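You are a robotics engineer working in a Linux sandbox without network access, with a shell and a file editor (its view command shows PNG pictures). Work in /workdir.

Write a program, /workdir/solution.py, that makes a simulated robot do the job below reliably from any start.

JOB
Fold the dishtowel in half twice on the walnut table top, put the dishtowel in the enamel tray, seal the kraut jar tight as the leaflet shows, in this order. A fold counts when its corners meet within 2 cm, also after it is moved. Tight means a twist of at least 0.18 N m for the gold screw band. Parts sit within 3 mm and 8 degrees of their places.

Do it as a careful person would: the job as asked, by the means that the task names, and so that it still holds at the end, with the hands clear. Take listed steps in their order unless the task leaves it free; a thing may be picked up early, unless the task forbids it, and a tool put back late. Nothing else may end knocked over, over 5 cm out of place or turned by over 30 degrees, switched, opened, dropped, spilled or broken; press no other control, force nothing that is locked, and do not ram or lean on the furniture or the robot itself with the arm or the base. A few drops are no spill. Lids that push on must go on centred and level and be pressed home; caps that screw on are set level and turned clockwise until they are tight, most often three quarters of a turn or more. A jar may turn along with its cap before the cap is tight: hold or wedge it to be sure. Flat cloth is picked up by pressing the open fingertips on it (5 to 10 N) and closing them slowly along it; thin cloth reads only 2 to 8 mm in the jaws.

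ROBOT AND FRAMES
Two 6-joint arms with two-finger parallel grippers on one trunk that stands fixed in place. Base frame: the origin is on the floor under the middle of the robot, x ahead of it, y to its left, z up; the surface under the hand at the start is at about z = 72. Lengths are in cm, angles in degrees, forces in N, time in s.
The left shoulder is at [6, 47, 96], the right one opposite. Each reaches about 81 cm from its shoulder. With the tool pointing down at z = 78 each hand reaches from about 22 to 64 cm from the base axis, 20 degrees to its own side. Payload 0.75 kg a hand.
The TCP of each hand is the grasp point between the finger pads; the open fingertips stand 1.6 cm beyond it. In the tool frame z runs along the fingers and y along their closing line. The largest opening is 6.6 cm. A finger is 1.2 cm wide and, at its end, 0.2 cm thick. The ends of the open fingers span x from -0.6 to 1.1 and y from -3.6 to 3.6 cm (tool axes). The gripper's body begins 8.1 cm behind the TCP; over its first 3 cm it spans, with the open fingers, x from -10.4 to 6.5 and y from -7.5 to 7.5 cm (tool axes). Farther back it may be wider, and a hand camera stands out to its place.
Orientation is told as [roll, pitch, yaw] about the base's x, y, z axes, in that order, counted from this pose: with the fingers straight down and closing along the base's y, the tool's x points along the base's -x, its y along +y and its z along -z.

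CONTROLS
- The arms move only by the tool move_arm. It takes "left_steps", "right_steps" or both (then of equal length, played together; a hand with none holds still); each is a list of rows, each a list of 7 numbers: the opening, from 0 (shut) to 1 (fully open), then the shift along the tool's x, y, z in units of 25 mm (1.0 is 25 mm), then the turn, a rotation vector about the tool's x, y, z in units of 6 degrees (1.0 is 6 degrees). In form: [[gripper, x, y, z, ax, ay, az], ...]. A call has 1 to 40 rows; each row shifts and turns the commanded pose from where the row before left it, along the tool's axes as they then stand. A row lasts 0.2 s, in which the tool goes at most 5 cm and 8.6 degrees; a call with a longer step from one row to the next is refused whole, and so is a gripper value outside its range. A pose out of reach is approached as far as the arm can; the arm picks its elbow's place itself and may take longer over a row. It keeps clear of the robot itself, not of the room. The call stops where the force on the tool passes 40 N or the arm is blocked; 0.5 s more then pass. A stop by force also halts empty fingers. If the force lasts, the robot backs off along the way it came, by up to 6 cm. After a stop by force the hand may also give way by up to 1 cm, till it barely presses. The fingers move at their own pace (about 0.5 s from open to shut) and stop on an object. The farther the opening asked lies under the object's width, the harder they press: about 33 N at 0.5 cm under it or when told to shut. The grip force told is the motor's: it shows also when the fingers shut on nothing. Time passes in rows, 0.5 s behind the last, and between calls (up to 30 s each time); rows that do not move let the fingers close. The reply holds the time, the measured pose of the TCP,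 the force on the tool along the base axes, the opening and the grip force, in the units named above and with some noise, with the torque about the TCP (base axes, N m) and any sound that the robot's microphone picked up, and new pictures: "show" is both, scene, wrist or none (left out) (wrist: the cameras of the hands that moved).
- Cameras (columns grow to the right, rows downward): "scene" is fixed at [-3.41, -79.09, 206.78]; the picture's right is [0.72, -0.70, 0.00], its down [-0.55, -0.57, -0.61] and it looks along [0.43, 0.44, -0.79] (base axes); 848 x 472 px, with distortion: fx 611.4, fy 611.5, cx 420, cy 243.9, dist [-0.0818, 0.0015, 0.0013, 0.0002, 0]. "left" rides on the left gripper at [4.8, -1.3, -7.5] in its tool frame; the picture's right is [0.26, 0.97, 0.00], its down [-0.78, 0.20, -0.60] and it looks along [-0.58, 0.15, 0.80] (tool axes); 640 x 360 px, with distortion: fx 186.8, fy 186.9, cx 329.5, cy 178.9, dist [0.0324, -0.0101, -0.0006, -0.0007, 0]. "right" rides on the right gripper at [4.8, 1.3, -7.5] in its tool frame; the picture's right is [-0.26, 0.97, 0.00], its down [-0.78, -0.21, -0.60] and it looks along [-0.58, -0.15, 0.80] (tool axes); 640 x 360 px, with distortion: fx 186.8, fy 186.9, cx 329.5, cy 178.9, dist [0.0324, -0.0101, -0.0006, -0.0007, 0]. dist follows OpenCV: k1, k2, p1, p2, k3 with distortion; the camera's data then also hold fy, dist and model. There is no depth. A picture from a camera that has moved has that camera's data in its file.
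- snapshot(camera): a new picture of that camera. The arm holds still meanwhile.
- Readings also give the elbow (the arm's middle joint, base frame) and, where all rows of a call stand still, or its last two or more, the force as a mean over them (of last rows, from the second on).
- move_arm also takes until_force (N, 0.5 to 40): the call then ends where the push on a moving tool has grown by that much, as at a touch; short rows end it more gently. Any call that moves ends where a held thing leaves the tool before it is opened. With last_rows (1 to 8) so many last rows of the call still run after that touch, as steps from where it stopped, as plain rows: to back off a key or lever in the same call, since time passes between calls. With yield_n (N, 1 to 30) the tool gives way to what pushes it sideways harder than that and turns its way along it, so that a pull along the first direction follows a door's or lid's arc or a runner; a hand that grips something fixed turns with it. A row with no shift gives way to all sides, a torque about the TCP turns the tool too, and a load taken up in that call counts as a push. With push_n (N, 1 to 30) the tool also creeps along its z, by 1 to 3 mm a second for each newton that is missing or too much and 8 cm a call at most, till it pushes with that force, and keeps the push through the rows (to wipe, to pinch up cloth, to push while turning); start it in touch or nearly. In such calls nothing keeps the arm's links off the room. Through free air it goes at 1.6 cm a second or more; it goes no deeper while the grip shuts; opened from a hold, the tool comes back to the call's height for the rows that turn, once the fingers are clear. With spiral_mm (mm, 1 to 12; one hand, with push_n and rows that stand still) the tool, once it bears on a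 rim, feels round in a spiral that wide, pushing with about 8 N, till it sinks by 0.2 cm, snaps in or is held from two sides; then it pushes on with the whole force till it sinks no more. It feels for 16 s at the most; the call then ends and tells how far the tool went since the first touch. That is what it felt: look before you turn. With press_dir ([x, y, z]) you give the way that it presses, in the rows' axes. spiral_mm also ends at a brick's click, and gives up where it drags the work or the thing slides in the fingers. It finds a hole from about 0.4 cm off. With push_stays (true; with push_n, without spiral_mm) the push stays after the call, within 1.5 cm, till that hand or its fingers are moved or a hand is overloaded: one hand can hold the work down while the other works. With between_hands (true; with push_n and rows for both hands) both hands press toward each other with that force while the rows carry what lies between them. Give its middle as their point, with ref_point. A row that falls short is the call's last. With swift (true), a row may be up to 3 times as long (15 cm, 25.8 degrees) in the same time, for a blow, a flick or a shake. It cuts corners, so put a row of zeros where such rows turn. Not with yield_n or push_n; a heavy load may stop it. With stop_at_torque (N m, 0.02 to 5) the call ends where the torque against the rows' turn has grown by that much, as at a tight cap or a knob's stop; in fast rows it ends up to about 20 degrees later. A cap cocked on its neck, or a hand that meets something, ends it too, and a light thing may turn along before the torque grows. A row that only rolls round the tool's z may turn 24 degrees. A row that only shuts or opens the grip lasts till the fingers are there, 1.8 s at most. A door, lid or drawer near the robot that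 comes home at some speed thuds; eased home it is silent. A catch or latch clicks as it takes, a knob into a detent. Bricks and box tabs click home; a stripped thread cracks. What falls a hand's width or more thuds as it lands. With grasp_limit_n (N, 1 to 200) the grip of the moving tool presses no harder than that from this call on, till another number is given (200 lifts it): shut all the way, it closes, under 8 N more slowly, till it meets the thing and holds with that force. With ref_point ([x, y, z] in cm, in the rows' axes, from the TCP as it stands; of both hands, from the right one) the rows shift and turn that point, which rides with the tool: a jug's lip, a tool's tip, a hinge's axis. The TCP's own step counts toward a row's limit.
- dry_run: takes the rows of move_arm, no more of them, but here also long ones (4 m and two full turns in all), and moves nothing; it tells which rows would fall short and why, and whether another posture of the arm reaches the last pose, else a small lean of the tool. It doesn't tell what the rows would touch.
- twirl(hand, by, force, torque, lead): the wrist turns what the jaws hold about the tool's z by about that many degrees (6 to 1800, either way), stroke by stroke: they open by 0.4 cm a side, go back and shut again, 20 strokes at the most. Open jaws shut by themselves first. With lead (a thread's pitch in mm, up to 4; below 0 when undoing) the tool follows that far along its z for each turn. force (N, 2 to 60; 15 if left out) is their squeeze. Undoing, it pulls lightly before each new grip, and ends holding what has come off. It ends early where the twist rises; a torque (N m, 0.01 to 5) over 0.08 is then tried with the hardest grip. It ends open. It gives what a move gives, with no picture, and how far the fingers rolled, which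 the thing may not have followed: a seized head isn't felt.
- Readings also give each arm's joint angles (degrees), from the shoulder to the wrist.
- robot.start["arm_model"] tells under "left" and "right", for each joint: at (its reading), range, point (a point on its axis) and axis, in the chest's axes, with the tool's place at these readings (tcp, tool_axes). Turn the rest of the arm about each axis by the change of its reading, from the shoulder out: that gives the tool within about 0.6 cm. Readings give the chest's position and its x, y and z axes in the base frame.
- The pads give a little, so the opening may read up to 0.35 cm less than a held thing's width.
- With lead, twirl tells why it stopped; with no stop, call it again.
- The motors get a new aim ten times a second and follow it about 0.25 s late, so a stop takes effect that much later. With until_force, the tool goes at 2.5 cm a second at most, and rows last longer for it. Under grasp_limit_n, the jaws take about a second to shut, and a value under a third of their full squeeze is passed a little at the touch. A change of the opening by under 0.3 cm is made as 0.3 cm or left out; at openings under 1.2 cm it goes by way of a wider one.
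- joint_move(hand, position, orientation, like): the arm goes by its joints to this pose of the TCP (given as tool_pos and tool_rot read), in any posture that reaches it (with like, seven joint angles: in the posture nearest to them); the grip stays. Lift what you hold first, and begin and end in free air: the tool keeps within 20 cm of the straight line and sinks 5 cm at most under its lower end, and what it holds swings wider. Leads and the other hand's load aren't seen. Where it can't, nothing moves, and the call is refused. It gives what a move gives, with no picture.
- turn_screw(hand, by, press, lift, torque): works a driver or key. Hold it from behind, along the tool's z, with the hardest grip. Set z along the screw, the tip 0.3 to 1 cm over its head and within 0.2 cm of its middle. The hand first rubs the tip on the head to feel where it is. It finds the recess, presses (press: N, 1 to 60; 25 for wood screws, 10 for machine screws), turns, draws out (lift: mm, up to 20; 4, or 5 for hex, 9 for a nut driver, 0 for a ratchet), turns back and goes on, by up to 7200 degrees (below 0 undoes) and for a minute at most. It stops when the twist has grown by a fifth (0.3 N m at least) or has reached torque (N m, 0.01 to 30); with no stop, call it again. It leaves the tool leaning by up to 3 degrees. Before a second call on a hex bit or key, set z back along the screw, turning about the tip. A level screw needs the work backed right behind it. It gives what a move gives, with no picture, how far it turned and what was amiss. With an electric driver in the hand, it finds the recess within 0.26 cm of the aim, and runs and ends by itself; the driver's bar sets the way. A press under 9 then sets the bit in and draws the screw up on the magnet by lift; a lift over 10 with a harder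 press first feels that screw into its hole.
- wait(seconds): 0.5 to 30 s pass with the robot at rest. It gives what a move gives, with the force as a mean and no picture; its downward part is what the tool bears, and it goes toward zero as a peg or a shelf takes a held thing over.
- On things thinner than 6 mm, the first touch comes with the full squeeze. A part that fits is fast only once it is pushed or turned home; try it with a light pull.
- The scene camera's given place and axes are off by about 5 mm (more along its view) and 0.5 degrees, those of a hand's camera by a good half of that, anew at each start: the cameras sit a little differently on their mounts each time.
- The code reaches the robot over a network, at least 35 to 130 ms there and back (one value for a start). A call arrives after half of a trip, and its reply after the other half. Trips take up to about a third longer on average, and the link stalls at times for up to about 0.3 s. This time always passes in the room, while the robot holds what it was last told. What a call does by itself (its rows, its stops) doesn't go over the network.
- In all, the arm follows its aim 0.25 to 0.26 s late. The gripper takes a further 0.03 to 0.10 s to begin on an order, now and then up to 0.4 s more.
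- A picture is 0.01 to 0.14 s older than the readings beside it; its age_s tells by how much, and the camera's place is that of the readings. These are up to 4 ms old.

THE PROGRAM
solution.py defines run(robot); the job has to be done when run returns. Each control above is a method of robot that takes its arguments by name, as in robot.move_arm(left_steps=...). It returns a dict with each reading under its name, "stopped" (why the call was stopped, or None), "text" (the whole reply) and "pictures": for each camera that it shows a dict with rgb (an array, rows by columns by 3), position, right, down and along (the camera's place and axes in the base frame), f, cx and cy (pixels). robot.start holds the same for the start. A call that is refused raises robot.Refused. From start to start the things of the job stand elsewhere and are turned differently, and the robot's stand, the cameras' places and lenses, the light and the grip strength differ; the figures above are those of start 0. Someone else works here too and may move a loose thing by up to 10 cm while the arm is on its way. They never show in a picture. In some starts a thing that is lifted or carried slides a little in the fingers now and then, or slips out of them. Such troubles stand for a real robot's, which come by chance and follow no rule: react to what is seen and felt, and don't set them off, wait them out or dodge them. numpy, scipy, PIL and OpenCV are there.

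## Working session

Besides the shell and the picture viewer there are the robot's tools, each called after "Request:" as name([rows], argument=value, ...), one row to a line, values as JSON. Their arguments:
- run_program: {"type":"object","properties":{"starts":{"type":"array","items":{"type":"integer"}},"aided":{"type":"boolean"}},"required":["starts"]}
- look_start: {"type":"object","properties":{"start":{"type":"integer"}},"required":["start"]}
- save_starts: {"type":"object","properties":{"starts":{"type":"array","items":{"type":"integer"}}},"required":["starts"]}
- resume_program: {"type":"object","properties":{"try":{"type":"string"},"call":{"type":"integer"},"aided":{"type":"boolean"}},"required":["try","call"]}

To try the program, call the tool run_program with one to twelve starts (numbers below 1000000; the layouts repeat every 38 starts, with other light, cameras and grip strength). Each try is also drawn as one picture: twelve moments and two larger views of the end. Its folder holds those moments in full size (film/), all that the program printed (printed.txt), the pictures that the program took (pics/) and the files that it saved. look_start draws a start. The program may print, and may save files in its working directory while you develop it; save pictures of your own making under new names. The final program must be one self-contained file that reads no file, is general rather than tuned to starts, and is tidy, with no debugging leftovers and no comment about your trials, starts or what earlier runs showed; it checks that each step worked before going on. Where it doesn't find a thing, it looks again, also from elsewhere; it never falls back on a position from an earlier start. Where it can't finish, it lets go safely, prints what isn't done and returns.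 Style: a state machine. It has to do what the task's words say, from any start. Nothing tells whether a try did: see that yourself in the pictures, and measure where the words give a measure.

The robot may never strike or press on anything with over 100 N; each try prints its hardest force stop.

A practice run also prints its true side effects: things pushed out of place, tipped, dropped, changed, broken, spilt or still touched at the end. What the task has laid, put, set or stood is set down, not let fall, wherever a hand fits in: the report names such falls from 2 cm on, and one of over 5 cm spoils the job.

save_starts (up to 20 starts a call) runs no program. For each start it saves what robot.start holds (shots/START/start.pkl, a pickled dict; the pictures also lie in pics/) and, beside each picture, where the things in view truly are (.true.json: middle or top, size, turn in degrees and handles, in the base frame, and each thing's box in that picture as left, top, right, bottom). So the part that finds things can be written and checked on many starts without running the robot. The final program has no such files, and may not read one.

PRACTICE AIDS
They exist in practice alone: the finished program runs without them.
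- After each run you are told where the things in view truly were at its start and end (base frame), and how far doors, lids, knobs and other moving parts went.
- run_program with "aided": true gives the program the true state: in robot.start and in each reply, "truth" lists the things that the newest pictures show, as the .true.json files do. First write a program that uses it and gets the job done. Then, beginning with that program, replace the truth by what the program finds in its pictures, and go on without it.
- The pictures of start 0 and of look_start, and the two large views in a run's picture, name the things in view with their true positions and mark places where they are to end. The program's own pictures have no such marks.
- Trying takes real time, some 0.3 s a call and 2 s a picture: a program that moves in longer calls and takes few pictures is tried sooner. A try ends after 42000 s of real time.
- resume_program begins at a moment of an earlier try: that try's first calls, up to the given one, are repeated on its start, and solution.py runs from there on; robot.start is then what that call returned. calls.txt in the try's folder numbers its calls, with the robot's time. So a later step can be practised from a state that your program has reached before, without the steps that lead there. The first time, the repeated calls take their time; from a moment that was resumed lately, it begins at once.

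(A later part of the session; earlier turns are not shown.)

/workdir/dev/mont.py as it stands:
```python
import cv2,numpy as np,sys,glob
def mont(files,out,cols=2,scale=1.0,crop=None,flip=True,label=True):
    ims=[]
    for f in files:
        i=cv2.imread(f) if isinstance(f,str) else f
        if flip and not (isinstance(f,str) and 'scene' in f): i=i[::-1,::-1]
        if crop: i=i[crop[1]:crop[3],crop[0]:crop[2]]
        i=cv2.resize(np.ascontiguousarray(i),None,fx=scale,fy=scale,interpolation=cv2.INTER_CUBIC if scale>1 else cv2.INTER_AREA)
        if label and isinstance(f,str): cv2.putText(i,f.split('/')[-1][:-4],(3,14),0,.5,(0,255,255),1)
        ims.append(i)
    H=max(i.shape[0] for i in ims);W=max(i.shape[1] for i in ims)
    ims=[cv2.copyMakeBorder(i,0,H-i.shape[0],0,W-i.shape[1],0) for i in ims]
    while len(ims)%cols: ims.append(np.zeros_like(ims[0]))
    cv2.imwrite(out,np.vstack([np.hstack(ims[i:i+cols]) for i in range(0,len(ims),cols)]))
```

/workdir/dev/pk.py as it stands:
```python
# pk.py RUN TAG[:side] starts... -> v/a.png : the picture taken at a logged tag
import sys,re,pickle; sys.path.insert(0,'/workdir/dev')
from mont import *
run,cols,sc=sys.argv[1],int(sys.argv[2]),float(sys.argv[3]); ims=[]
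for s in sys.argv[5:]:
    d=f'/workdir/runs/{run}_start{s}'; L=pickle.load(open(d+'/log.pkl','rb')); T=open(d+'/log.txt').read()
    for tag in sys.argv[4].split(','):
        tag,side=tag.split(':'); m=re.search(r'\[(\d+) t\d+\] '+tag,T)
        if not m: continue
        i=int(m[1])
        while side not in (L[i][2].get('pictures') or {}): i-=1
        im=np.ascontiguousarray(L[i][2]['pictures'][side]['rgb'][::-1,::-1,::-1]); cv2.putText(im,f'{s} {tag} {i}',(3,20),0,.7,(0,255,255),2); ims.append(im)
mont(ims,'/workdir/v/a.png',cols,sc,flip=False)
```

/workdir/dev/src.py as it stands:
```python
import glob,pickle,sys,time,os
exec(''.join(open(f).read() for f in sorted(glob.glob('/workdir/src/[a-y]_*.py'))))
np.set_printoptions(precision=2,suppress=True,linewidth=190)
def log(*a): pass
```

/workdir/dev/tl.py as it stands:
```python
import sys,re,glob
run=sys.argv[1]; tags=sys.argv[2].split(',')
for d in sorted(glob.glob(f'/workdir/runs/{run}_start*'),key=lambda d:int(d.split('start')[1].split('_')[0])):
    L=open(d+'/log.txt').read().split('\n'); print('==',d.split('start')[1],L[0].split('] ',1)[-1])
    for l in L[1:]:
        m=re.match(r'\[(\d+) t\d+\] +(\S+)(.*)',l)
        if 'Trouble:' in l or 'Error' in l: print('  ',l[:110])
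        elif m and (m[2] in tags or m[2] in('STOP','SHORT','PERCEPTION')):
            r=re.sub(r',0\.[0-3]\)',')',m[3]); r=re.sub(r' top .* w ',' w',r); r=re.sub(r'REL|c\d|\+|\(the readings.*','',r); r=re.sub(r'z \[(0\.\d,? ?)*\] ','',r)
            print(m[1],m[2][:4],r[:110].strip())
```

Request:
run_program(starts=[0,2,3,4,5,6,7,8,11,13,14,44], aided=true)

```text
start 0: the program ran to its end; ended at 67 s after 30 calls; force stops 0; side effects: kraut towel is still touched; picture: runs/033_start0/film.png
truly, at the start (base frame, cm): dishtowel middle [50.9, -5.1, 72.1], its own corners [[35.7, 15.8, 72.1], [35.7, -24.4, 72.1], [65.5, -25.4, 72.1], [65.4, 14.9, 72.1]], 100% lying open; walnut table top top [64.0, -3.0, 72.0], turned -90.0 degrees; enamel tray top [62.4, -41.7, 72.4], turned -114.0 degrees; kraut jar middle [67.7, 20.4, 77.7], turned 87.0 degrees; stoneware pickle weight middle [48.4, 36.5, 73.0], turned -60.0 degrees; orange jar gasket middle [68.4, 36.6, 74.4], turned -96.0 degrees; white airlock lid middle [50.7, 22.9, 73.0], turned -70.0 degrees; black rubber bung middle [50.1, 29.0, 72.9], turned 98.0 degrees; clear airlock chamber middle [40.1, 34.4, 74.5], turned 155.0 degrees; green airlock bell middle [57.9, 23.4, 73.5], turned -62.0 degrees; gold screw band middle [53.5, 51.2, 72.9], turned 62.0 degrees; red airlock cap middle [41.9, 31.6, 72.8], turned -80.0 degrees
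truly, at the end (base frame, cm): dishtowel middle [36.9, -5.5, 72.5], its own corners [[32.3, 15.6, 72.1], [29.7, -23.4, 72.2], [29.7, -24.4, 72.1], [32.5, 13.6, 72.1]], 41% lying open; walnut table top top [64.0, -3.0, 72.0], turned -90.0 degrees; enamel tray top [62.4, -41.7, 72.4], turned -114.0 degrees; kraut jar middle [67.7, 20.4, 77.7], turned 87.0 degrees; stoneware pickle weight middle [48.4, 36.5, 73.0], turned -60.0 degrees; orange jar gasket middle [68.4, 36.6, 74.4], turned -96.0 degrees; white airlock lid middle [50.7, 22.9, 73.0], turned -70.0 degrees; black rubber bung middle [50.1, 29.0, 72.9], turned 98.0 degrees; clear airlock chamber middle [40.1, 34.4, 74.5], turned 155.0 degrees; green airlock bell middle [57.9, 23.4, 73.5], turned -62.0 degrees; gold screw band middle [53.5, 51.2, 72.9], turned 62.0 degrees; red airlock cap middle [41.9, 31.6, 72.8], turned -80.0 degrees; enamel tray middle [62.4, -41.7, 73.2], turned -114.0 degrees; airlock parts board middle [62.5, 37.3, 73.5], turned -96.0 degrees; kraut jar leaflet middle [85.0, 5.3, 85.3], turned -86.0 degrees
 not in the fingers")
<run_path>.Trouble: the strip's end is not in the fingers

start 2: the program ran to its end; ended at 62 s after 28 calls; force stops 0; side effects: kraut towel is still touched; picture: runs/033_start2/film.png
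truly, at the start (base frame, cm): dishtowel middle [43.9, -9.4, 72.1], its own corners [[29.8, 12.3, 72.1], [27.8, -27.9, 72.1], [57.4, -30.4, 72.1], [59.4, 9.8, 72.1]], 100% lying open; walnut table top top [59.0, -8.0, 72.0], turned -90.0 degrees; enamel tray top [50.6, -46.4, 72.4], turned -73.0 degrees; kraut jar middle [61.9, 19.6, 77.7], turned -152.0 degrees; stoneware pickle weight middle [36.6, 20.6, 73.0], turned -141.0 degrees; orange jar gasket middle [62.1, 35.1, 74.4], turned -114.0 degrees; white airlock lid middle [34.6, 28.0, 73.0], turned 180.0 degrees; black rubber bung middle [44.6, 16.0, 72.9], turned -178.0 degrees; clear airlock chamber middle [61.9, 41.9, 74.5], turned 108.0 degrees; green airlock bell middle [39.9, 37.5, 73.5], turned 55.0 degrees; gold screw band middle [45.7, 24.5, 72.9], turned -113.0 degrees; red airlock cap middle [29.9, 17.8, 72.8], turned -28.0 degrees; airlock parts board middle [56.7, 37.5, 73.5], turned -114.0 degrees
truly, at the end (base frame, cm): dishtowel middle [34.0, -7.6, 72.5], its own corners [[29.2, 13.3, 72.2], [26.6, -25.5, 72.2], [26.6, -26.5, 72.1], [29.7, 11.8, 72.1]], 41% lying open; walnut table top top [59.0, -8.0, 72.0], turned -90.0 degrees; enamel tray top [50.6, -46.4, 72.4], turned -73.0 degrees; kraut jar middle [61.9, 19.6, 77.7], turned -152.0 degrees; stoneware pickle weight middle [36.6, 20.6, 73.0], turned -141.0 degrees; orange jar gasket middle [62.1, 35.1, 74.4], turned -114.0 degrees; white airlock lid middle [34.6, 28.0, 73.0], turned 180.0 degrees; black rubber bung middle [44.6, 16.0, 72.9], turned -178.0 degrees; clear airlock chamber middle [61.9, 41.9, 74.5], turned 108.0 degrees; green airlock bell middle [39.9, 37.5, 73.5], turned 55.0 degrees; gold screw band middle [45.7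, 24.5, 72.9], turned -113.0 degrees; red airlock cap middle [29.9, 17.8, 72.8], turned -28.0 degrees; enamel tray middle [50.6, -46.4, 73.2], turned -73.0 degrees; airlock parts board middle [56.7, 37.5, 73.5], turned -114.0 degrees; kraut jar leaflet middle [81.4, 5.7, 85.3], turned -93.0 degrees
 not in the fingers")
<run_path>.Trouble: the strip's end is not in the fingers

start 3: the program ran to its end; ended at 55 s after 27 calls; force stops 0; side effects: kraut towel is still touched; picture: runs/033_start3/film.png
truly, at the start (base frame, cm): dishtowel middle [45.9, -0.1, 72.1], its own corners [[30.7, 20.8, 72.1], [30.7, -19.4, 72.1], [60.5, -20.4, 72.1], [60.4, 19.9, 72.1]], 100% lying open; walnut table top top [59.0, 2.0, 72.0], turned -90.0 degrees; enamel tray top [50.7, -34.0, 72.4], turned -96.0 degrees; kraut jar middle [51.0, 30.5, 77.7], turned 166.0 degrees; stoneware pickle weight middle [61.9, 26.5, 73.0], turned 3.0 degrees; orange jar gasket middle [57.7, 45.5, 74.4], turned -96.0 degrees; white airlock lid middle [37.8, 30.6, 73.0], turned 128.0 degrees; black rubber bung middle [65.6, 43.7, 72.9], turned 84.0 degrees; clear airlock chamber middle [51.9, 51.9, 74.5], turned 129.0 degrees; green airlock bell middle [69.7, 31.0, 73.5], turned -70.0 degrees; gold screw band middle [33.9, 46.8, 72.9], turned -153.0 degrees; red airlock cap middle [29.0, 31.0, 72.8], turned -39.0 degrees; airlock parts board middle [51.7, 46.2, 73.5], turned -96.0 degrees; enamel tray middle [50.7, -34.0, 73.2], turned -96.0 degrees
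truly, at the end (base frame, cm): dishtowel middle [31.8, 3.4, 72.6], its own corners [[26.9, 24.3, 72.1], [25.8, -15.5, 72.2], [26.6, -16.6, 72.1], [27.4, 22.9, 72.1]], 39% lying open; walnut table top top [59.0, 2.0, 72.0], turned -90.0 degrees; enamel tray top [50.7, -34.0, 72.4], turned -96.0 degrees; kraut jar middle [51.0, 30.5, 77.7], turned 166.0 degrees; stoneware pickle weight middle [61.9, 26.5, 73.0], turned 3.0 degrees; orange jar gasket middle [57.7, 45.5, 74.4], turned -96.0 degrees; white airlock lid middle [37.8, 30.6, 73.0], turned 128.0 degrees; black rubber bung middle [65.6, 43.7, 72.9], turned 84.0 degrees; clear airlock chamber middle [51.9, 51.9, 74.5], turned 129.0 degrees; green airlock bell middle [69.7, 31.0, 73.5], turned -70.0 degrees; gold screw band middle [33.9, 46.8, 72.9], turned -153.0 degrees; red airlock cap middle [29.0, 31.0, 72.8], turned -39.0 degrees; enamel tray middle [50.7, -34.0, 73.2], turned -96.0 degrees; airlock parts board middle [51.7, 46.2, 73.5], turned -96.0 degrees; kraut jar leaflet middle [77.6, 4.2, 85.3], turned -92.0 degrees
 not in the fingers")
<run_path>.Trouble: the strip's end is not in the fingers

start 4: the program ran to its end; ended at 54 s after 26 calls; force stops 0; side effects: kraut towel is still touched; picture: runs/033_start4/film.png
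truly, at the start (base frame, cm): dishtowel middle [45.9, -0.1, 72.1], its own corners [[30.7, 20.8, 72.1], [30.7, -19.4, 72.1], [60.5, -20.4, 72.1], [60.4, 19.9, 72.1]], 100% lying open; walnut table top top [59.0, 2.0, 72.0], turned -90.0 degrees; enamel tray top [53.2, -38.2, 72.4], turned -89.0 degrees; kraut jar middle [56.6, 25.5, 77.7], turned -81.0 degrees; stoneware pickle weight middle [52.5, 33.8, 73.0], turned -3.0 degrees; orange jar gasket middle [54.8, 43.5, 74.4], turned -103.0 degrees; white airlock lid middle [45.5, 31.3, 73.0], turned -146.0 degrees; black rubber bung middle [62.1, 48.4, 72.9], turned -80.0 degrees; clear airlock chamber middle [25.9, 31.7, 74.5], turned 35.0 degrees; green airlock bell middle [66.7, 26.1, 73.5], turned 24.0 degrees; gold screw band middle [35.3, 25.6, 72.9], turned -27.0 degrees; red airlock cap middle [34.6, 40.8, 72.8], turned 49.0 degrees; airlock parts board middle [49.0, 44.8, 73.5], turned -103.0 degrees
truly, at the end (base frame, cm): dishtowel middle [33.1, 0.3, 72.4], its own corners [[28.4, 21.8, 72.1], [26.0, -18.2, 72.2], [26.3, -19.4, 72.1], [28.3, 19.9, 72.1]], 45% lying open; walnut table top top [59.0, 2.0, 72.0], turned -90.0 degrees; enamel tray top [53.2, -38.2, 72.4], turned -89.0 degrees; kraut jar middle [56.6, 25.5, 77.7], turned -81.0 degrees; stoneware pickle weight middle [52.5, 33.8, 73.0], turned -3.0 degrees; orange jar gasket middle [54.8, 43.5, 74.4], turned -103.0 degrees; white airlock lid middle [45.5, 31.3, 73.0], turned -146.0 degrees; black rubber bung middle [62.1, 48.4, 72.9], turned -80.0 degrees; clear airlock chamber middle [25.9, 31.7, 74.5], turned 35.0 degrees; green airlock bell middle [66.7, 26.1, 73.5], turned 24.0 degrees; gold screw band middle [35.3, 25.6, 72.9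], turned -27.0 degrees; red airlock cap middle [34.6, 40.8, 72.8], turned 49.0 degrees; enamel tray middle [53.2, -38.2, 73.2], turned -89.0 degrees; airlock parts board middle [49.0, 44.8, 73.5], turned -103.0 degrees; kraut jar leaflet middle [78.2, -3.0, 85.3], turned -98.0 degrees
 not in the fingers")
<run_path>.Trouble: the strip's end is not in the fingers

start 5: the program ran to its end; ended at 60 s after 27 calls; force stops 0; side effects: kraut towel is still touched; picture: runs/033_start5/film.png
truly, at the start (base frame, cm): dishtowel middle [44.2, -0.2, 72.1], its own corners [[28.0, 20.0, 72.1], [29.8, -20.1, 72.1], [59.5, -19.8, 72.1], [57.7, 20.4, 72.1]], 100% lying open; walnut table top top [59.0, 2.0, 72.0], turned -90.0 degrees; kraut jar middle [52.9, 33.0, 77.7], turned -90.0 degrees; stoneware pickle weight middle [45.3, 54.7, 73.0], turned -55.0 degrees; orange jar gasket middle [56.5, 43.0, 74.4], turned -90.0 degrees; white airlock lid middle [66.5, 47.4, 73.0], turned -114.0 degrees; black rubber bung middle [51.9, 49.0, 72.9], turned -23.0 degrees; clear airlock chamber middle [37.5, 26.7, 74.5], turned 41.0 degrees; green airlock bell middle [72.1, 30.7, 73.5], turned 37.0 degrees; gold screw band middle [28.6, 36.0, 72.9], turned 167.0 degrees; red airlock cap middle [40.9, 24.5, 72.8], turned 122.0 degrees; airlock parts board middle [50.5, 43.0, 73.5], turned -90.0 degrees; kraut jar leaflet middle [75.6, -0.2, 85.3], turned -83.0 degrees
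truly, at the end (base frame, cm): dishtowel middle [33.9, -0.1, 72.5], its own corners [[28.0, 20.8, 72.1], [27.3, -18.8, 72.2], [27.5, -19.7, 72.1], [28.3, 18.7, 72.1]], 42% lying open; walnut table top top [59.0, 2.0, 72.0], turned -90.0 degrees; kraut jar middle [52.9, 33.0, 77.7], turned -90.0 degrees; stoneware pickle weight middle [45.3, 54.7, 73.0], turned -55.0 degrees; orange jar gasket middle [56.5, 43.0, 74.4], turned -90.0 degrees; white airlock lid middle [66.5, 47.4, 73.0], turned -114.0 degrees; black rubber bung middle [51.9, 49.0, 72.9], turned -23.0 degrees; clear airlock chamber middle [37.5, 26.7, 74.5], turned 41.0 degrees; green airlock bell middle [72.1, 30.7, 73.5], turned 37.0 degrees; gold screw band middle [28.6, 36.0, 72.9], turned 167.0 degrees; red airlock cap middle [40.9, 24.5, 72.8], turned 122.0 degrees; enamel tray middle [56.0, -38.0, 73.2], turned -95.0 degrees; airlock parts board middle [50.5, 43.0, 73.5], turned -90.0 degrees; kraut jar leaflet middle [75.6, -0.2, 85.3], turned -83.0 degrees
 not in the fingers")
<run_path>.Trouble: the strip's end is not in the fingers

start 6: the program ran to its end; ended at 63 s after 28 calls; force stops 0; side effects: kraut towel is still touched; picture: runs/033_start6/film.png
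truly, at the start (base frame, cm): dishtowel middle [46.9, -5.9, 72.1], its own corners [[30.7, 14.3, 72.1], [32.5, -25.8, 72.1], [62.2, -25.6, 72.1], [60.4, 14.6, 72.1]], 100% lying open; walnut table top top [59.0, -3.0, 72.0], turned -90.0 degrees; enamel tray top [43.9, -43.5, 72.4], turned -79.0 degrees; kraut jar middle [60.3, 21.4, 77.7], turned -77.0 degrees; stoneware pickle weight middle [38.5, 21.3, 73.0], turned -180.0 degrees; orange jar gasket middle [56.0, 38.3, 74.4], turned -87.0 degrees; white airlock lid middle [49.0, 20.5, 73.0], turned -34.0 degrees; black rubber bung middle [44.9, 28.9, 72.9], turned 150.0 degrees; clear airlock chamber middle [33.4, 28.0, 74.5], turned -162.0 degrees; green airlock bell middle [51.1, 46.0, 73.5], turned 124.0 degrees; gold screw band middle [31.7, 35.8, 72.9], turned 151.0 degrees; red airlock cap middle [64.4, 34.2, 72.8], turned 137.0 degrees; airlock parts board middle [50.0, 38.0, 73.5], turned -87.0 degrees
truly, at the end (base frame, cm): dishtowel middle [34.1, -4.1, 72.5], its own corners [[29.1, 16.9, 72.1], [27.3, -22.1, 72.2], [27.4, -23.2, 72.1], [29.2, 14.9, 72.1]], 41% lying open; walnut table top top [59.0, -3.0, 72.0], turned -90.0 degrees; enamel tray top [43.9, -43.5, 72.4], turned -79.0 degrees; kraut jar middle [60.3, 21.4, 77.7], turned -77.0 degrees; stoneware pickle weight middle [38.5, 21.3, 73.0], turned -180.0 degrees; orange jar gasket middle [56.0, 38.3, 74.4], turned -87.0 degrees; white airlock lid middle [49.0, 20.5, 73.0], turned -34.0 degrees; black rubber bung middle [44.9, 28.9, 72.9], turned 150.0 degrees; clear airlock chamber middle [33.4, 28.0, 74.5], turned -162.0 degrees; green airlock bell middle [51.1, 46.0, 73.5], turned 124.0 degrees; gold screw band middle [31.7,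 35.8, 72.9], turned 151.0 degrees; red airlock cap middle [64.4, 34.2, 72.8], turned 137.0 degrees; enamel tray middle [43.9, -43.5, 73.2], turned -79.0 degrees; airlock parts board middle [50.0, 38.0, 73.5], turned -87.0 degrees; kraut jar leaflet middle [79.4, 10.6, 85.3], turned -89.0 degrees
 not in the fingers")
<run_path>.Trouble: the strip's end is not in the fingers

start 7: the program ran to its end; ended at 62 s after 28 calls; force stops 0; side effects: kraut towel is still touched; picture: runs/033_start7/film.png
truly, at the start (base frame, cm): dishtowel middle [43.4, 0.2, 72.1], its own corners [[28.6, 21.4, 72.1], [27.9, -18.8, 72.1], [57.6, -20.4, 72.1], [58.2, 19.9, 72.1]], 100% lying open; walnut table top top [59.0, 2.0, 72.0], turned -90.0 degrees; enamel tray top [50.2, -39.2, 72.4], turned -117.0 degrees; kraut jar middle [49.4, 30.0, 77.7], turned -2.0 degrees; stoneware pickle weight middle [69.2, 40.2, 73.0], turned -7.0 degrees; orange jar gasket middle [56.4, 45.1, 74.4], turned -78.0 degrees; white airlock lid middle [38.8, 27.2, 73.0], turned -108.0 degrees; black rubber bung middle [53.3, 35.7, 73.1], turned 38.0 degrees; clear airlock chamber middle [31.0, 42.7, 74.5], turned 58.0 degrees; green airlock bell middle [27.3, 33.3, 73.5], turned 139.0 degrees; gold screw band middle [28.1, 26.1, 72.9], turned -152.0 degrees; red airlock cap middle [67.7, 29.9, 72.8], turned 64.0 degrees; airlock parts board middle [50.5, 43.9, 73.5], turned -78.0 degrees; enamel tray middle [50.2, -39.2, 73.2], turned -117.0 degrees
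truly, at the end (base frame, cm): dishtowel middle [31.2, -2.7, 72.5], its own corners [[26.4, 18.3, 72.2], [24.7, -21.1, 72.2], [24.9, -22.3, 72.1], [27.1, 16.9, 72.1]], 40% lying open; walnut table top top [59.0, 2.0, 72.0], turned -90.0 degrees; enamel tray top [50.2, -39.2, 72.4], turned -117.0 degrees; kraut jar middle [49.4, 30.0, 77.7], turned -2.0 degrees; stoneware pickle weight middle [69.2, 40.2, 73.0], turned -7.0 degrees; orange jar gasket middle [56.4, 45.1, 74.4], turned -78.0 degrees; white airlock lid middle [38.8, 27.2, 73.0], turned -108.0 degrees; clear airlock chamber middle [31.0, 42.7, 74.5], turned 58.0 degrees; green airlock bell middle [27.3, 33.3, 73.5], turned 139.0 degrees; gold screw band middle [28.1, 26.1, 72.9], turned -152.0 degrees; red airlock cap middle [67.7, 29.9, 72.8], turned 64.0 degrees; enamel tray middle [50.2, -39.2, 73.2], turned -117.0 degrees; airlock parts board middle [50.5, 43.9, 73.5], turned -78.0 degrees; kraut jar leaflet middle [78.2, 2.7, 85.3], turned -82.0 degrees
 not in the fingers")
<run_path>.Trouble: the strip's end is not in the fingers

start 8: the program ran to its end; ended at 70 s after 31 calls; force stops 0; side effects: kraut towel is still touched; picture: runs/033_start8/film.png
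truly, at the start (base frame, cm): dishtowel middle [49.3, -11.0, 72.1], its own corners [[34.2, 10.0, 72.1], [34.0, -30.2, 72.1], [63.7, -31.4, 72.1], [63.9, 8.9, 72.1]], 100% lying open; walnut table top top [59.0, -8.0, 72.0], turned -90.0 degrees; enamel tray top [54.5, -47.2, 72.4], turned -83.0 degrees; kraut jar middle [61.6, 20.3, 77.7], turned -163.0 degrees; stoneware pickle weight middle [46.2, 12.3, 73.0], turned 179.0 degrees; orange jar gasket middle [55.8, 32.6, 74.4], turned -105.0 degrees; white airlock lid middle [42.7, 21.4, 73.0], turned 8.0 degrees; black rubber bung middle [63.4, 37.8, 72.9], turned -95.0 degrees; clear airlock chamber middle [50.7, 22.5, 74.5], turned -55.0 degrees; green airlock bell middle [37.1, 28.3, 73.5], turned 4.0 degrees; gold screw band middle [31.1, 16.8, 72.9], turned 168.0 degrees; red airlock cap middle [28.7, 33.8, 72.8], turned 116.0 degrees; airlock parts board middle [50.0, 34.1, 73.5], turned -105.0 degrees
truly, at the end (base frame, cm): dishtowel middle [31.9, -9.2, 72.6], its own corners [[28.2, 11.9, 72.1], [24.9, -27.0, 72.3], [25.0, -28.5, 72.1], [33.4, 3.1, 72.1]], 39% lying open; walnut table top top [59.0, -8.0, 72.0], turned -90.0 degrees; enamel tray top [54.5, -47.2, 72.4], turned -83.0 degrees; kraut jar middle [61.6, 20.3, 77.7], turned -163.0 degrees; stoneware pickle weight middle [46.2, 12.3, 73.0], turned 179.0 degrees; orange jar gasket middle [55.8, 32.6, 74.4], turned -105.0 degrees; white airlock lid middle [42.7, 21.4, 73.0], turned 8.0 degrees; black rubber bung middle [63.4, 37.8, 72.9], turned -95.0 degrees; clear airlock chamber middle [50.7, 22.5, 74.5], turned -55.0 degrees; green airlock bell middle [37.1, 28.3, 73.5], turned 4.0 degrees; gold screw band middle [31.1, 16.8, 72.9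], turned 168.0 degrees; red airlock cap middle [28.7, 33.8, 72.8], turned 116.0 degrees; enamel tray middle [54.5, -47.2, 73.2], turned -83.0 degrees; airlock parts board middle [50.0, 34.1, 73.5], turned -105.0 degrees; kraut jar leaflet middle [81.4, -7.8, 85.3], turned -87.0 degrees
 not in the fingers")
<run_path>.Trouble: the strip's end is not in the fingers

start 11: the program ran to its end; ended at 59 s after 27 calls; force stops 0; side effects: kraut towel is still touched; picture: runs/033_start11/film.png
truly, at the start (base frame, cm): dishtowel middle [40.9, -5.1, 72.1], its own corners [[25.7, 15.8, 72.1], [25.7, -24.4, 72.1], [55.5, -25.4, 72.1], [55.4, 14.9, 72.1]], 100% lying open; walnut table top top [54.0, -3.0, 72.0], turned -90.0 degrees; enamel tray top [53.4, -42.0, 72.4], turned -64.0 degrees; kraut jar middle [50.2, 23.0, 77.7], turned -82.0 degrees; stoneware pickle weight middle [34.5, 34.6, 73.0], turned -134.0 degrees; orange jar gasket middle [59.2, 39.2, 74.4], turned -124.0 degrees; white airlock lid middle [30.5, 24.7, 73.0], turned 24.0 degrees; black rubber bung middle [32.7, 16.5, 72.9], turned 171.0 degrees; clear airlock chamber middle [44.3, 17.7, 73.6], turned 1.0 degrees; green airlock bell middle [60.6, 24.2, 73.5], turned -45.0 degrees; gold screw band middle [36.4, 43.7, 72.9], turned 162.0 degrees; red airlock cap middle [37.3, 21.2, 72.8], turned 2.0 degrees; kraut jar leaflet middle [74.2, -0.6, 85.3], turned -94.0 degrees; airlock parts board middle [54.3, 42.5, 73.5], turned -124.0 degrees
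truly, at the end (base frame, cm): dishtowel middle [34.4, -7.6, 72.5], its own corners [[29.3, 13.4, 72.1], [27.6, -25.9, 72.2], [27.7, -26.9, 72.1], [29.8, 11.8, 72.1]], 42% lying open; walnut table top top [54.0, -3.0, 72.0], turned -90.0 degrees; enamel tray top [53.4, -42.0, 72.4], turned -64.0 degrees; kraut jar middle [50.2, 23.0, 77.7], turned -82.0 degrees; stoneware pickle weight middle [34.5, 34.6, 73.0], turned -134.0 degrees; orange jar gasket middle [59.2, 39.2, 74.4], turned -124.0 degrees; white airlock lid middle [30.5, 24.7, 73.0], turned 24.0 degrees; black rubber bung middle [32.7, 16.4, 73.0], turned 171.0 degrees; clear airlock chamber middle [44.3, 17.7, 73.6], turned 1.0 degrees; green airlock bell middle [60.6, 24.2, 73.5], turned -45.0 degrees; gold screw band middle [36.4, 43.7, 72.9], turned 162.0 degrees; red airlock cap middle [37.3, 21.2, 72.8], turned 2.0 degrees; enamel tray middle [53.4, -42.0, 73.2], turned -64.0 degrees; kraut jar leaflet middle [74.2, -0.6, 85.3], turned -94.0 degrees; airlock parts board middle [54.3, 42.5, 73.5], turned -124.0 degrees
 not in the fingers")
<run_path>.Trouble: the strip's end is not in the fingers

start 13: the program ran to its end; ended at 61 s after 27 calls; force stops 0; side effects: kraut towel is still touched; picture: runs/033_start13/film.png
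truly, at the start (base frame, cm): dishtowel middle [41.0, -5.1, 72.1], its own corners [[25.7, 15.8, 72.1], [25.8, -24.4, 72.1], [55.5, -25.4, 72.1], [55.4, 14.9, 72.1]], 100% lying open; walnut table top top [54.0, -3.0, 72.0], turned -90.0 degrees; kraut jar middle [50.3, 21.0, 77.7], turned -96.0 degrees; stoneware pickle weight middle [53.9, 29.7, 73.0], turned -98.0 degrees; orange jar gasket middle [62.3, 44.4, 74.4], turned -69.0 degrees; white airlock lid middle [38.5, 21.5, 73.0], turned -90.0 degrees; black rubber bung middle [42.5, 16.4, 72.9], turned 11.0 degrees; clear airlock chamber middle [36.3, 45.3, 74.5], turned -61.0 degrees; green airlock bell middle [23.6, 38.3, 73.5], turned -63.0 degrees; gold screw band middle [28.8, 21.1, 72.9], turned -162.0 degrees; red airlock cap middle [37.4, 34.6, 72.8], turned -117.0 degrees; airlock parts board middle [56.7, 42.3, 73.5], turned -69.0 degrees
truly, at the end (base frame, cm): dishtowel middle [30.2, -4.1, 72.5], its own corners [[24.4, 16.9, 72.2], [24.0, -23.2, 72.2], [24.2, -24.0, 72.1], [25.1, 15.5, 72.1]], 42% lying open; walnut table top top [54.0, -3.0, 72.0], turned -90.0 degrees; enamel tray top [46.4, -44.2, 72.4], turned -101.0 degrees; kraut jar middle [50.3, 21.0, 77.7], turned -96.0 degrees; stoneware pickle weight middle [53.9, 29.7, 73.0], turned -98.0 degrees; orange jar gasket middle [62.3, 44.4, 74.4], turned -69.0 degrees; white airlock lid middle [38.5, 21.5, 73.0], turned -90.0 degrees; black rubber bung middle [42.5, 16.4, 72.9], turned 11.0 degrees; clear airlock chamber middle [36.3, 45.3, 74.5], turned -61.0 degrees; green airlock bell middle [23.6, 38.3, 73.5], turned -63.0 degrees; gold screw band middle [28.8, 21.1, 72.9], turned -162.0 degrees; red airlock cap middle [37.4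, 34.6, 72.8], turned -117.0 degrees; enamel tray middle [46.4, -44.2, 73.2], turned -101.0 degrees; airlock parts board middle [56.7, 42.3, 73.5], turned -69.0 degrees; kraut jar leaflet middle [77.3, 7.0, 85.3], turned -89.0 degrees
 not in the fingers")
<run_path>.Trouble: the strip's end is not in the fingers

start 14: the program ran to its end; ended at 63 s after 28 calls; force stops 0; side effects: kraut towel is still touched; picture: runs/033_start14/film.png
truly, at the start (base frame, cm): dishtowel middle [47.4, -1.5, 72.1], its own corners [[32.1, 19.4, 72.1], [32.1, -20.8, 72.1], [61.8, -21.8, 72.1], [61.8, 18.4, 72.1]], 100% lying open; walnut table top top [59.0, 2.0, 72.0], turned -90.0 degrees; enamel tray top [54.0, -38.2, 72.4], turned -117.0 degrees; kraut jar middle [50.1, 29.1, 77.7], turned -71.0 degrees; stoneware pickle weight middle [67.7, 33.8, 73.0], turned -110.0 degrees; orange jar gasket middle [56.5, 43.0, 74.4], turned -90.0 degrees; white airlock lid middle [60.8, 32.5, 73.0], turned 98.0 degrees; black rubber bung middle [62.9, 40.4, 72.9], turned -159.0 degrees; clear airlock chamber middle [26.3, 29.6, 74.5], turned 118.0 degrees; green airlock bell middle [36.7, 33.7, 73.5], turned 156.0 degrees; gold screw band middle [55.5, 55.7, 72.9], turned -122.0 degrees; red airlock cap middle [37.7, 24.5, 72.8], turned -49.0 degrees; airlock parts board middle [50.5, 43.0, 73.5], turned -90.0 degrees
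truly, at the end (base frame, cm): dishtowel middle [32.4, -3.1, 72.5], its own corners [[28.6, 18.8, 72.1], [22.6, -19.5, 71.9], [26.7, -23.5, 72.1], [28.2, 15.4, 72.1]], 42% lying open; walnut table top top [59.0, 2.0, 72.0], turned -90.0 degrees; enamel tray top [54.0, -38.2, 72.4], turned -117.0 degrees; kraut jar middle [50.1, 29.1, 77.7], turned -71.0 degrees; stoneware pickle weight middle [67.7, 33.8, 73.0], turned -110.0 degrees; orange jar gasket middle [56.5, 43.0, 74.4], turned -90.0 degrees; white airlock lid middle [60.8, 32.5, 73.0], turned 98.0 degrees; black rubber bung middle [62.9, 40.4, 72.9], turned -159.0 degrees; clear airlock chamber middle [26.3, 29.6, 74.5], turned 118.0 degrees; green airlock bell middle [36.7, 33.7, 73.5], turned 156.0 degrees; gold screw band middle [55.5, 55.7, 72.9], turned -122.0 degrees; red airlock cap middle [37.7, 24.5, 72.8], turned -49.0 degrees; enamel tray middle [54.0, -38.2, 73.2], turned -117.0 degrees; airlock parts board middle [50.5, 43.0, 73.5], turned -90.0 degrees; kraut jar leaflet middle [79.4, 4.9, 85.3], turned -91.0 degrees
 not in the fingers")
<run_path>.Trouble: the strip's end is not in the fingers

start 44: the program ran to its end; ended at 61 s after 27 calls; force stops 0; side effects: kraut tray is still touched; kraut towel is still touched; picture: runs/033_start44/film.png
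truly, at the start (base frame, cm): dishtowel middle [46.9, -5.9, 72.1], its own corners [[30.7, 14.3, 72.1], [32.5, -25.8, 72.1], [62.2, -25.5, 72.1], [60.4, 14.7, 72.1]], 100% lying open; walnut table top top [59.0, -3.0, 72.0], turned -90.0 degrees; enamel tray top [43.9, -43.5, 72.4], turned -79.0 degrees; kraut jar middle [60.2, 21.4, 77.7], turned -77.0 degrees; stoneware pickle weight middle [38.5, 21.4, 73.0], turned -180.0 degrees; orange jar gasket middle [55.9, 38.3, 74.4], turned -87.0 degrees; white airlock lid middle [48.9, 20.6, 73.0], turned -34.0 degrees; black rubber bung middle [44.9, 28.9, 72.9], turned 150.0 degrees; clear airlock chamber middle [33.4, 28.0, 74.5], turned -161.0 degrees; green airlock bell middle [51.1, 46.1, 73.5], turned 124.0 degrees; gold screw band middle [31.7, 35.8, 72.9], turned 151.0 degrees; red airlock cap middle [64.4, 34.2, 72.8], turned 137.0 degrees; airlock parts board middle [49.9, 38.0, 73.5], turned -87.0 degrees
truly, at the end (base frame, cm): dishtowel middle [34.4, -4.1, 72.5], its own corners [[29.0, 16.8, 72.2], [28.5, -22.7, 72.3], [28.8, -24.0, 72.1], [29.7, 15.3, 72.1]], 39% lying open; walnut table top top [59.0, -3.0, 72.0], turned -90.0 degrees; kraut jar middle [60.2, 21.4, 77.7], turned -77.0 degrees; stoneware pickle weight middle [38.5, 21.4, 73.0], turned -180.0 degrees; orange jar gasket middle [55.9, 38.3, 74.4], turned -87.0 degrees; white airlock lid middle [48.9, 20.6, 73.0], turned -34.0 degrees; black rubber bung middle [44.9, 28.9, 72.9], turned 150.0 degrees; clear airlock chamber middle [33.4, 28.0, 74.5], turned -161.0 degrees; green airlock bell middle [51.1, 46.1, 73.5], turned 124.0 degrees; gold screw band middle [31.7, 35.8, 72.9], turned 151.0 degrees; red airlock cap middle [64.4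, 34.2, 72.8], turned 137.0 degrees; enamel tray middle [43.9, -43.5, 73.2], turned -79.0 degrees; airlock parts board middle [49.9, 38.0, 73.5], turned -87.0 degrees; kraut jar leaflet middle [79.4, 10.6, 85.3], turned -89.0 degrees
 not in the fingers")
<run_path>.Trouble: the strip's end is not in the fingers
```

```bash
cd /workdir; python3 dev/tl.py 033 laid,raised,wall,before,slid,gripped,STOP | cut -c1-170 | head -48; python3 dev/pk.py 033 4 0.75 wall:right,before:right,slid:right,gripped:right 0 4 5 11
```

```text
== 0 (4, 0, 32, 2.6)
17 laid [2.2 0.9] (21.3,6.8) (19.1,6.8) (-19.8,6.7) (-18.9,6.9)
18 rais [2.1 0.9] (21.3,6.9) (19.2,6.8) (-19.8,6.7) (-18.9,6.9)
22 wall [2. 1.] (22.7,7.7) (20.7,7.5) (-18.4,6.1) (-17.4,6.3)
24 befo [2. 1.] (22.7,6.3) (20.7,6.2) (-18.2,6.6) (-17.2,6.8)
26 slid [1.9 1. ] (22.3,6.3) (20.4,6.1) (-17.5,8.8) (-16.5,8.8)
30 grip [2. 1.] (22.4,6.2) (20.4,6.0) (-17.6,8.8) (-16.6,8.8)
   <run_path>.Trouble: the strip's end is not in the fingers
== 2 (4, 12, 32, 3.6)
15 laid [1.6 0.8] (21.1,7.1) (19.6,6.6) (-19.6,5.9) (-18.9,6.3)
16 rais [1.5 0.8] (21.1,7.1) (19.8,6.5) (-19.6,6.3) (-18.9,6.7)
20 wall [1.7 0.9] (22.5,7.9) (21.0,7.2) (-18.3,5.8) (-17.4,6.0)
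22 befo [1.7 0.9] (22.6,6.5) (21.1,6.0) (-18.1,6.3) (-17.1,6.5)
24 slid [1.6 0.9] (22.4,6.5) (20.9,5.9) (-17.2,9.0) (-16.3,9.0)
28 grip [1.6 1. ] (22.4,6.3) (20.9,5.8) (-17.4,8.9) (-16.4,8.9)
   <run_path>.Trouble: the strip's end is not in the fingers
== 3 (5.5, 0, 42, 2.6)
9 STOP stopped in row 3 (right hand): the held thing left the tool; the commanded pose is now the measured one
14 laid [1.5 1.2] (20.8,6.2) (19.4,5.8) (-20.1,5.5) (-19.3,6.4)
15 rais [1.4 1.3] (20.7,6.2) (19.4,5.7) (-20.2,5.9) (-19.4,6.9)
19 wall [1.6 1.3] (22.2,6.6) (20.7,6.1) (-18.7,5.3) (-17.7,6.1)
21 befo [1.6 1.3] (22.2,5.7) (20.7,5.3) (-18.7,5.3) (-17.7,6.1)
23 slid [1.6 1.3] (22.1,5.6) (20.6,5.1) (-18.7,5.9) (-17.7,6.7)
27 grip [1.5 1.4] (22.1,5.6) (20.7,5.1) (-18.8,5.9) (-17.7,6.7)
   <run_path>.Trouble: the strip's end is not in the fingers
== 4 (5.5, 12, 42, 3.6)
13 laid [2.3 1.5] (21.1,6.8) (18.8,7.1) (-20.1,5.9) (-18.9,6.8)
14 rais [2.3 1.4] (21.1,6.8) (18.8,7.1) (-20.0,6.2) (-18.9,7.1)
18 wall [2.2 1.3] (22.5,7.5) (20.3,7.5) (-18.8,5.6) (-17.6,6.2)
20 befo [2.1 1.3] (22.8,6.1) (20.7,6.2) (-18.5,6.2) (-17.3,6.8)
22 slid [1.9 1.3] (22.6,5.8) (20.7,5.9) (-18.6,7.9) (-17.4,8.3)
26 grip [1.9 1.2] (22.6,5.6) (20.7,5.7) (-18.6,7.7) (-17.4,8.0)
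   <run_path>.Trouble: the strip's end is not in the fingers
== 5 (7, 15, 32, 2.6)
14 laid [2. 1.] (21.0,6.5) (19.0,6.3) (-19.5,5.9) (-18.6,6.4)
15 rais [2.  0.8] (20.9,7.1) (19.0,6.4) (-19.4,6.0) (-18.7,6.4)
19 wall [2.2 0.9] (21.5,7.7) (19.5,6.7) (-18.8,5.5) (-18.0,5.8)
21 befo [2.1 0.9] (21.9,6.2) (19.8,5.9) (-18.7,5.8) (-17.8,6.0)
23 slid [2.1 0.9] (21.8,6.1) (19.7,5.8) (-18.3,6.6) (-17.4,6.8)
27 grip [2.1 0.9] (21.7,6.0) (19.6,5.7) (-18.8,6.5) (-17.9,6.7)
   <run_path>.Trouble: the strip's end is not in the fingers
== 6 (4, 0, 32, 3.6)
15 laid [2.2 1.2] (21.3,7.1) (19.1,7.2) (-19.6,6.3) (-18.6,6.9)
16 rais [2.2 1.2] (21.3,7.2) (19.1,7.1) (-19.7,6.2) (-18.7,6.8)
20 wall [2.1 1.1] (22.5,7.9) (20.4,7.7) (-18.5,5.7) (-17.4,6.0)
22 befo [2.  1.2] (22.5,6.7) (20.5,6.6) (-18.3,6.0) (-17.1,6.3)
24 slid [2.  1.1] (22.5,6.5) (20.5,6.4) (-17.3,8.2) (-16.2,8.3)
28 grip [2.  1.1] (22.5,6.4) (20.5,6.3) (-17.6,8.1) (-16.5,8.2)
```

View /workdir/v/a.png

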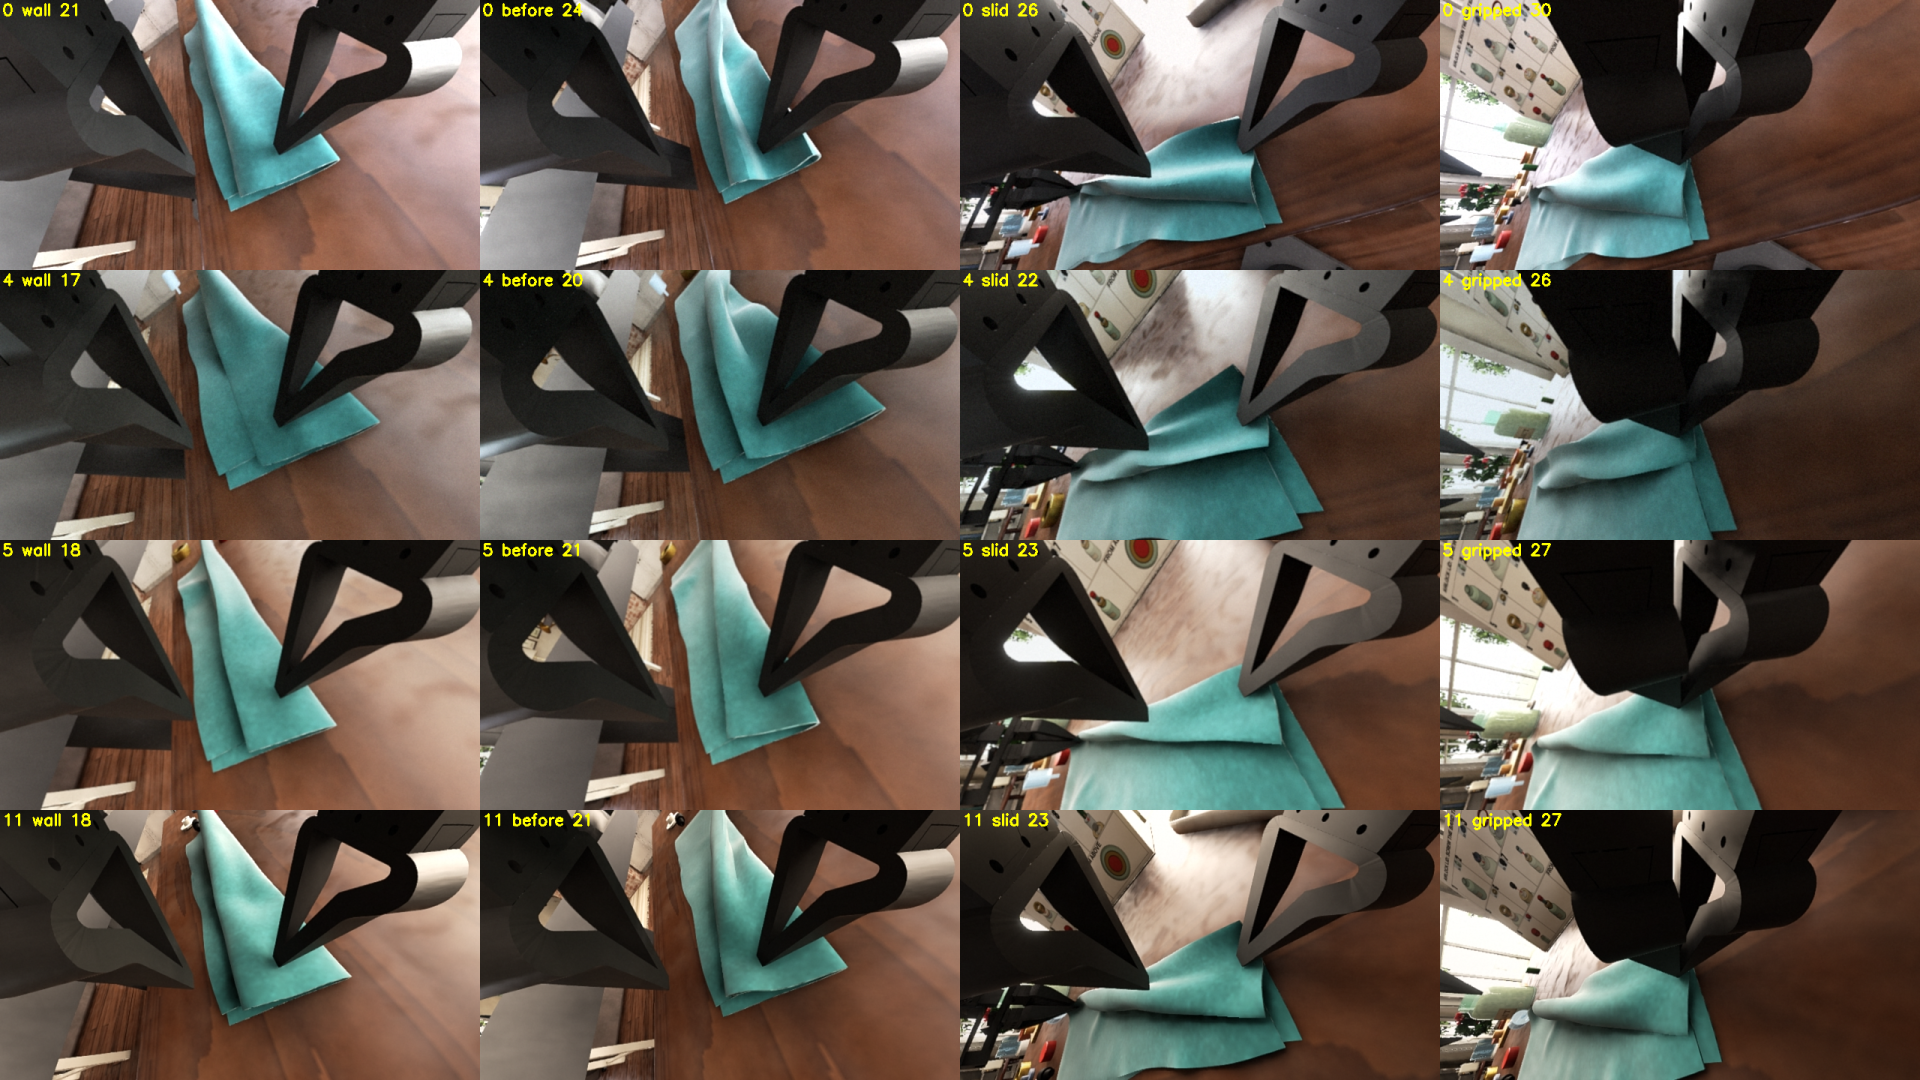

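```bash
cd /workdir; cat dev/roll.py; python3 dev/roll.py 031 2>&1 | tail -14; python3 dev/roll.py 032 2>&1 | tail -14; python3 dev/pk.py 032 4 0.75 before:right,spun:right 5 8 0 3 11 44 2 7
```

```text
import pickle,sys,glob,numpy as np
from src import *
np.set_printoptions(precision=2,suppress=True)
for d in sorted(glob.glob('/workdir/runs/%s_start*'%sys.argv[1])):
    L=pickle.load(open(d+'/log.pkl','rb')); cal=pickle.load(open(d+'/cal.pkl','rb'))
    arms=[Arm(n,L[0][2]) for n in('left','right')]
    for a,c in zip(arms,cal): a.offsets,a.sag,a.mount=c
    i=next(i for i,l in enumerate(L) if 'grasp_limit_n' in l[1]); o=[]
    for a in arms:
        s=''
        for j in(i-2,i-1,i,i+1):
            a.read(L[j][2]); p,R=a.pose; s+=f" {np.degrees(R[2,1])*np.sign(R[0,1]):+.1f}"
            if j==i-1: s+=f"(z{(p+1.6*R[:,2])[2]-72:.2f} F{a.force[2]:.0f})"
            if j==i: s+=f"(w{a.width:.2f})"
        o.append(f"x{p[0]:.0f} tilt{angle(R[:,2],-UP):.0f}"+s+f" w{a.width:.2f}")
    print(d.split('start')[1].rjust(2),' | '.join(o))
 0 x51 tilt6 -0.1 -0.2(z0.23 F14) -0.3(w0.46) -0.1 w0.20 | x51 tilt0 +0.3 -0.1(z0.14 F14) -0.0(w0.53) -0.3 w0.20
11 x41 tilt0 -0.1 -0.1(z-0.01 F12) -0.4(w0.48) -0.2 w0.19 | x41 tilt1 -0.0 +0.1(z0.06 F12) +0.1(w0.55) -0.4 w0.19
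13 x41 tilt0 -0.1 -0.2(z-0.03 F12) -0.3(w0.55) +0.3 w0.21 | x41 tilt0 +0.1 +0.0(z0.04 F12) +0.0(w0.42) -0.2 w0.21
14 x47 tilt1 +0.1 -0.2(z-0.08 F11) -0.5(w0.25) -0.4 w0.22 | x47 tilt0 -0.1 -0.1(z0.07 F13) -0.0(w0.54) +0.1 w0.22
 2 x45 tilt0 +0.5 +0.0(z0.16 F15) -0.4(w0.48) -0.0 w0.21 | x42 tilt0 -0.2 +0.6(z0.23 F14) +0.4(w0.54) +0.0 w0.21
 3 x46 tilt0 +0.0 -0.2(z0.06 F13) -0.4(w0.67) -0.1 w0.21 | x45 tilt0 +0.2 -0.1(z-0.04 F13) -0.3(w0.21) -0.1 w0.19
 4 x46 tilt0 +0.0 +0.3(z0.29 F16) +0.1(w0.23) -0.3 w0.21 | x46 tilt0 +0.2 +0.3(z0.23 F14) +0.1(w0.53) +0.1 w0.21
44 x46 tilt0 -0.1 +0.1(z0.13 F13) +0.0(w0.62) +0.2 w0.19 | x47 tilt0 +0.1 +0.1(z0.20 F14) -0.0(w0.38) -0.4 w0.19
 5 x43 tilt0 +0.1 +0.5(z0.34 F15) +0.4(w0.70) -0.0 w0.20 | x44 tilt0 +0.0 +0.1(z0.29 F14) -0.0(w0.68) -0.0 w0.20
 6 x47 tilt0 -0.1 +0.0(z0.21 F14) -0.4(w0.65) +0.2 w0.20 | x47 tilt0 +0.0 +0.2(z0.20 F16) +0.2(w0.55) +0.0 w0.20
 7 x44 tilt0 -0.1 +0.3(z0.23 F13) +0.2(w0.62) -0.1 w0.20 | x43 tilt0 -0.1 +0.4(z0.29 F12) +0.1(w0.78) -0.0 w0.20
 8 x51 tilt17 +2.2 +2.1(z0.81 F15) +1.8(w0.09) +2.0 w0.00 | x49 tilt0 -0.0 +0.3(z0.51 F14) +0.2(w0.58) -0.1 w0.20
 0 x49 tilt0 -0.2 +0.1(z0.15 F13) -0.0(w0.57) +0.4 w0.20 | x48 tilt0 +0.1 +0.1(z0.15 F15) +0.0(w0.51) -0.1 w0.20
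11 x41 tilt0 -0.0 -0.2(z-0.01 F12) -0.4(w0.19) +0.2 w0.22 | x41 tilt0 -0.0 +0.1(z0.08 F9) +0.1(w0.22) -0.2 w0.19
13 x41 tilt0 +0.1 -0.2(z-0.04 F14) -0.2(w0.65) +0.2 w0.21 | x41 tilt0 +0.1 -0.0(z0.02 F12) -0.1(w0.53) -0.0 w0.21
14 x47 tilt0 +0.2 -0.1(z-0.07 F12) -0.2(w0.68) -0.1 w0.18 | x48 tilt1 +0.1 -0.2(z0.06 F10) -0.3(w0.22) -0.7 w0.22
 2 x45 tilt0 +0.1 -0.2(z0.17 F15) -0.3(w0.48) +0.2 w0.21 | x42 tilt0 -0.2 +0.4(z0.22 F16) +0.4(w0.54) -0.1 w0.21
 3 x46 tilt0 +0.1 +0.1(z0.01 F14) -0.1(w0.21) -0.4 w0.19 | x45 tilt1 -0.3 -0.1(z-0.05 F14) -0.0(w0.67) +0.4 w0.19
 4 x46 tilt0 -0.0 +0.2(z0.27 F17) +0.1(w0.51) +0.2 w0.21 | x46 tilt0 +0.1 +0.3(z0.21 F15) +0.3(w0.68) +0.1 w0.21
44 x46 tilt1 -0.1 +0.2(z0.14 F13) +0.0(w0.59) +0.6 w0.19 | x47 tilt0 +0.1 +0.3(z0.21 F12) +0.3(w0.38) +0.0 w0.19
 5 x43 tilt1 +0.3 +0.4(z0.34 F13) +0.4(w1.40) +0.4 w0.20 | x44 tilt0 +0.0 +0.1(z0.28 F15) +0.3(w1.32) +0.4 w0.20
 6 x46 tilt0 +0.2 +0.2(z0.23 F15) +0.0(w0.75) +0.2 w0.20 | x47 tilt0 +0.1 +0.2(z0.21 F16) +0.3(w0.68) +0.0 w0.20
 7 x44 tilt1 +0.2 +0.1(z0.22 F13) +0.1(w0.23) -0.3 w0.23 | x45 tilt0 +0.2 +0.3(z0.27 F13) +0.2(w0.23) +0.1 w0.23
 8 x45 tilt3 +2.0 +2.0(z0.49 F16) +1.9(w0.00) +2.0 w0.00 | x43 tilt0 +0.1 +0.5(z0.46 F16) +0.5(w0.44) -0.2 w0.20
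```

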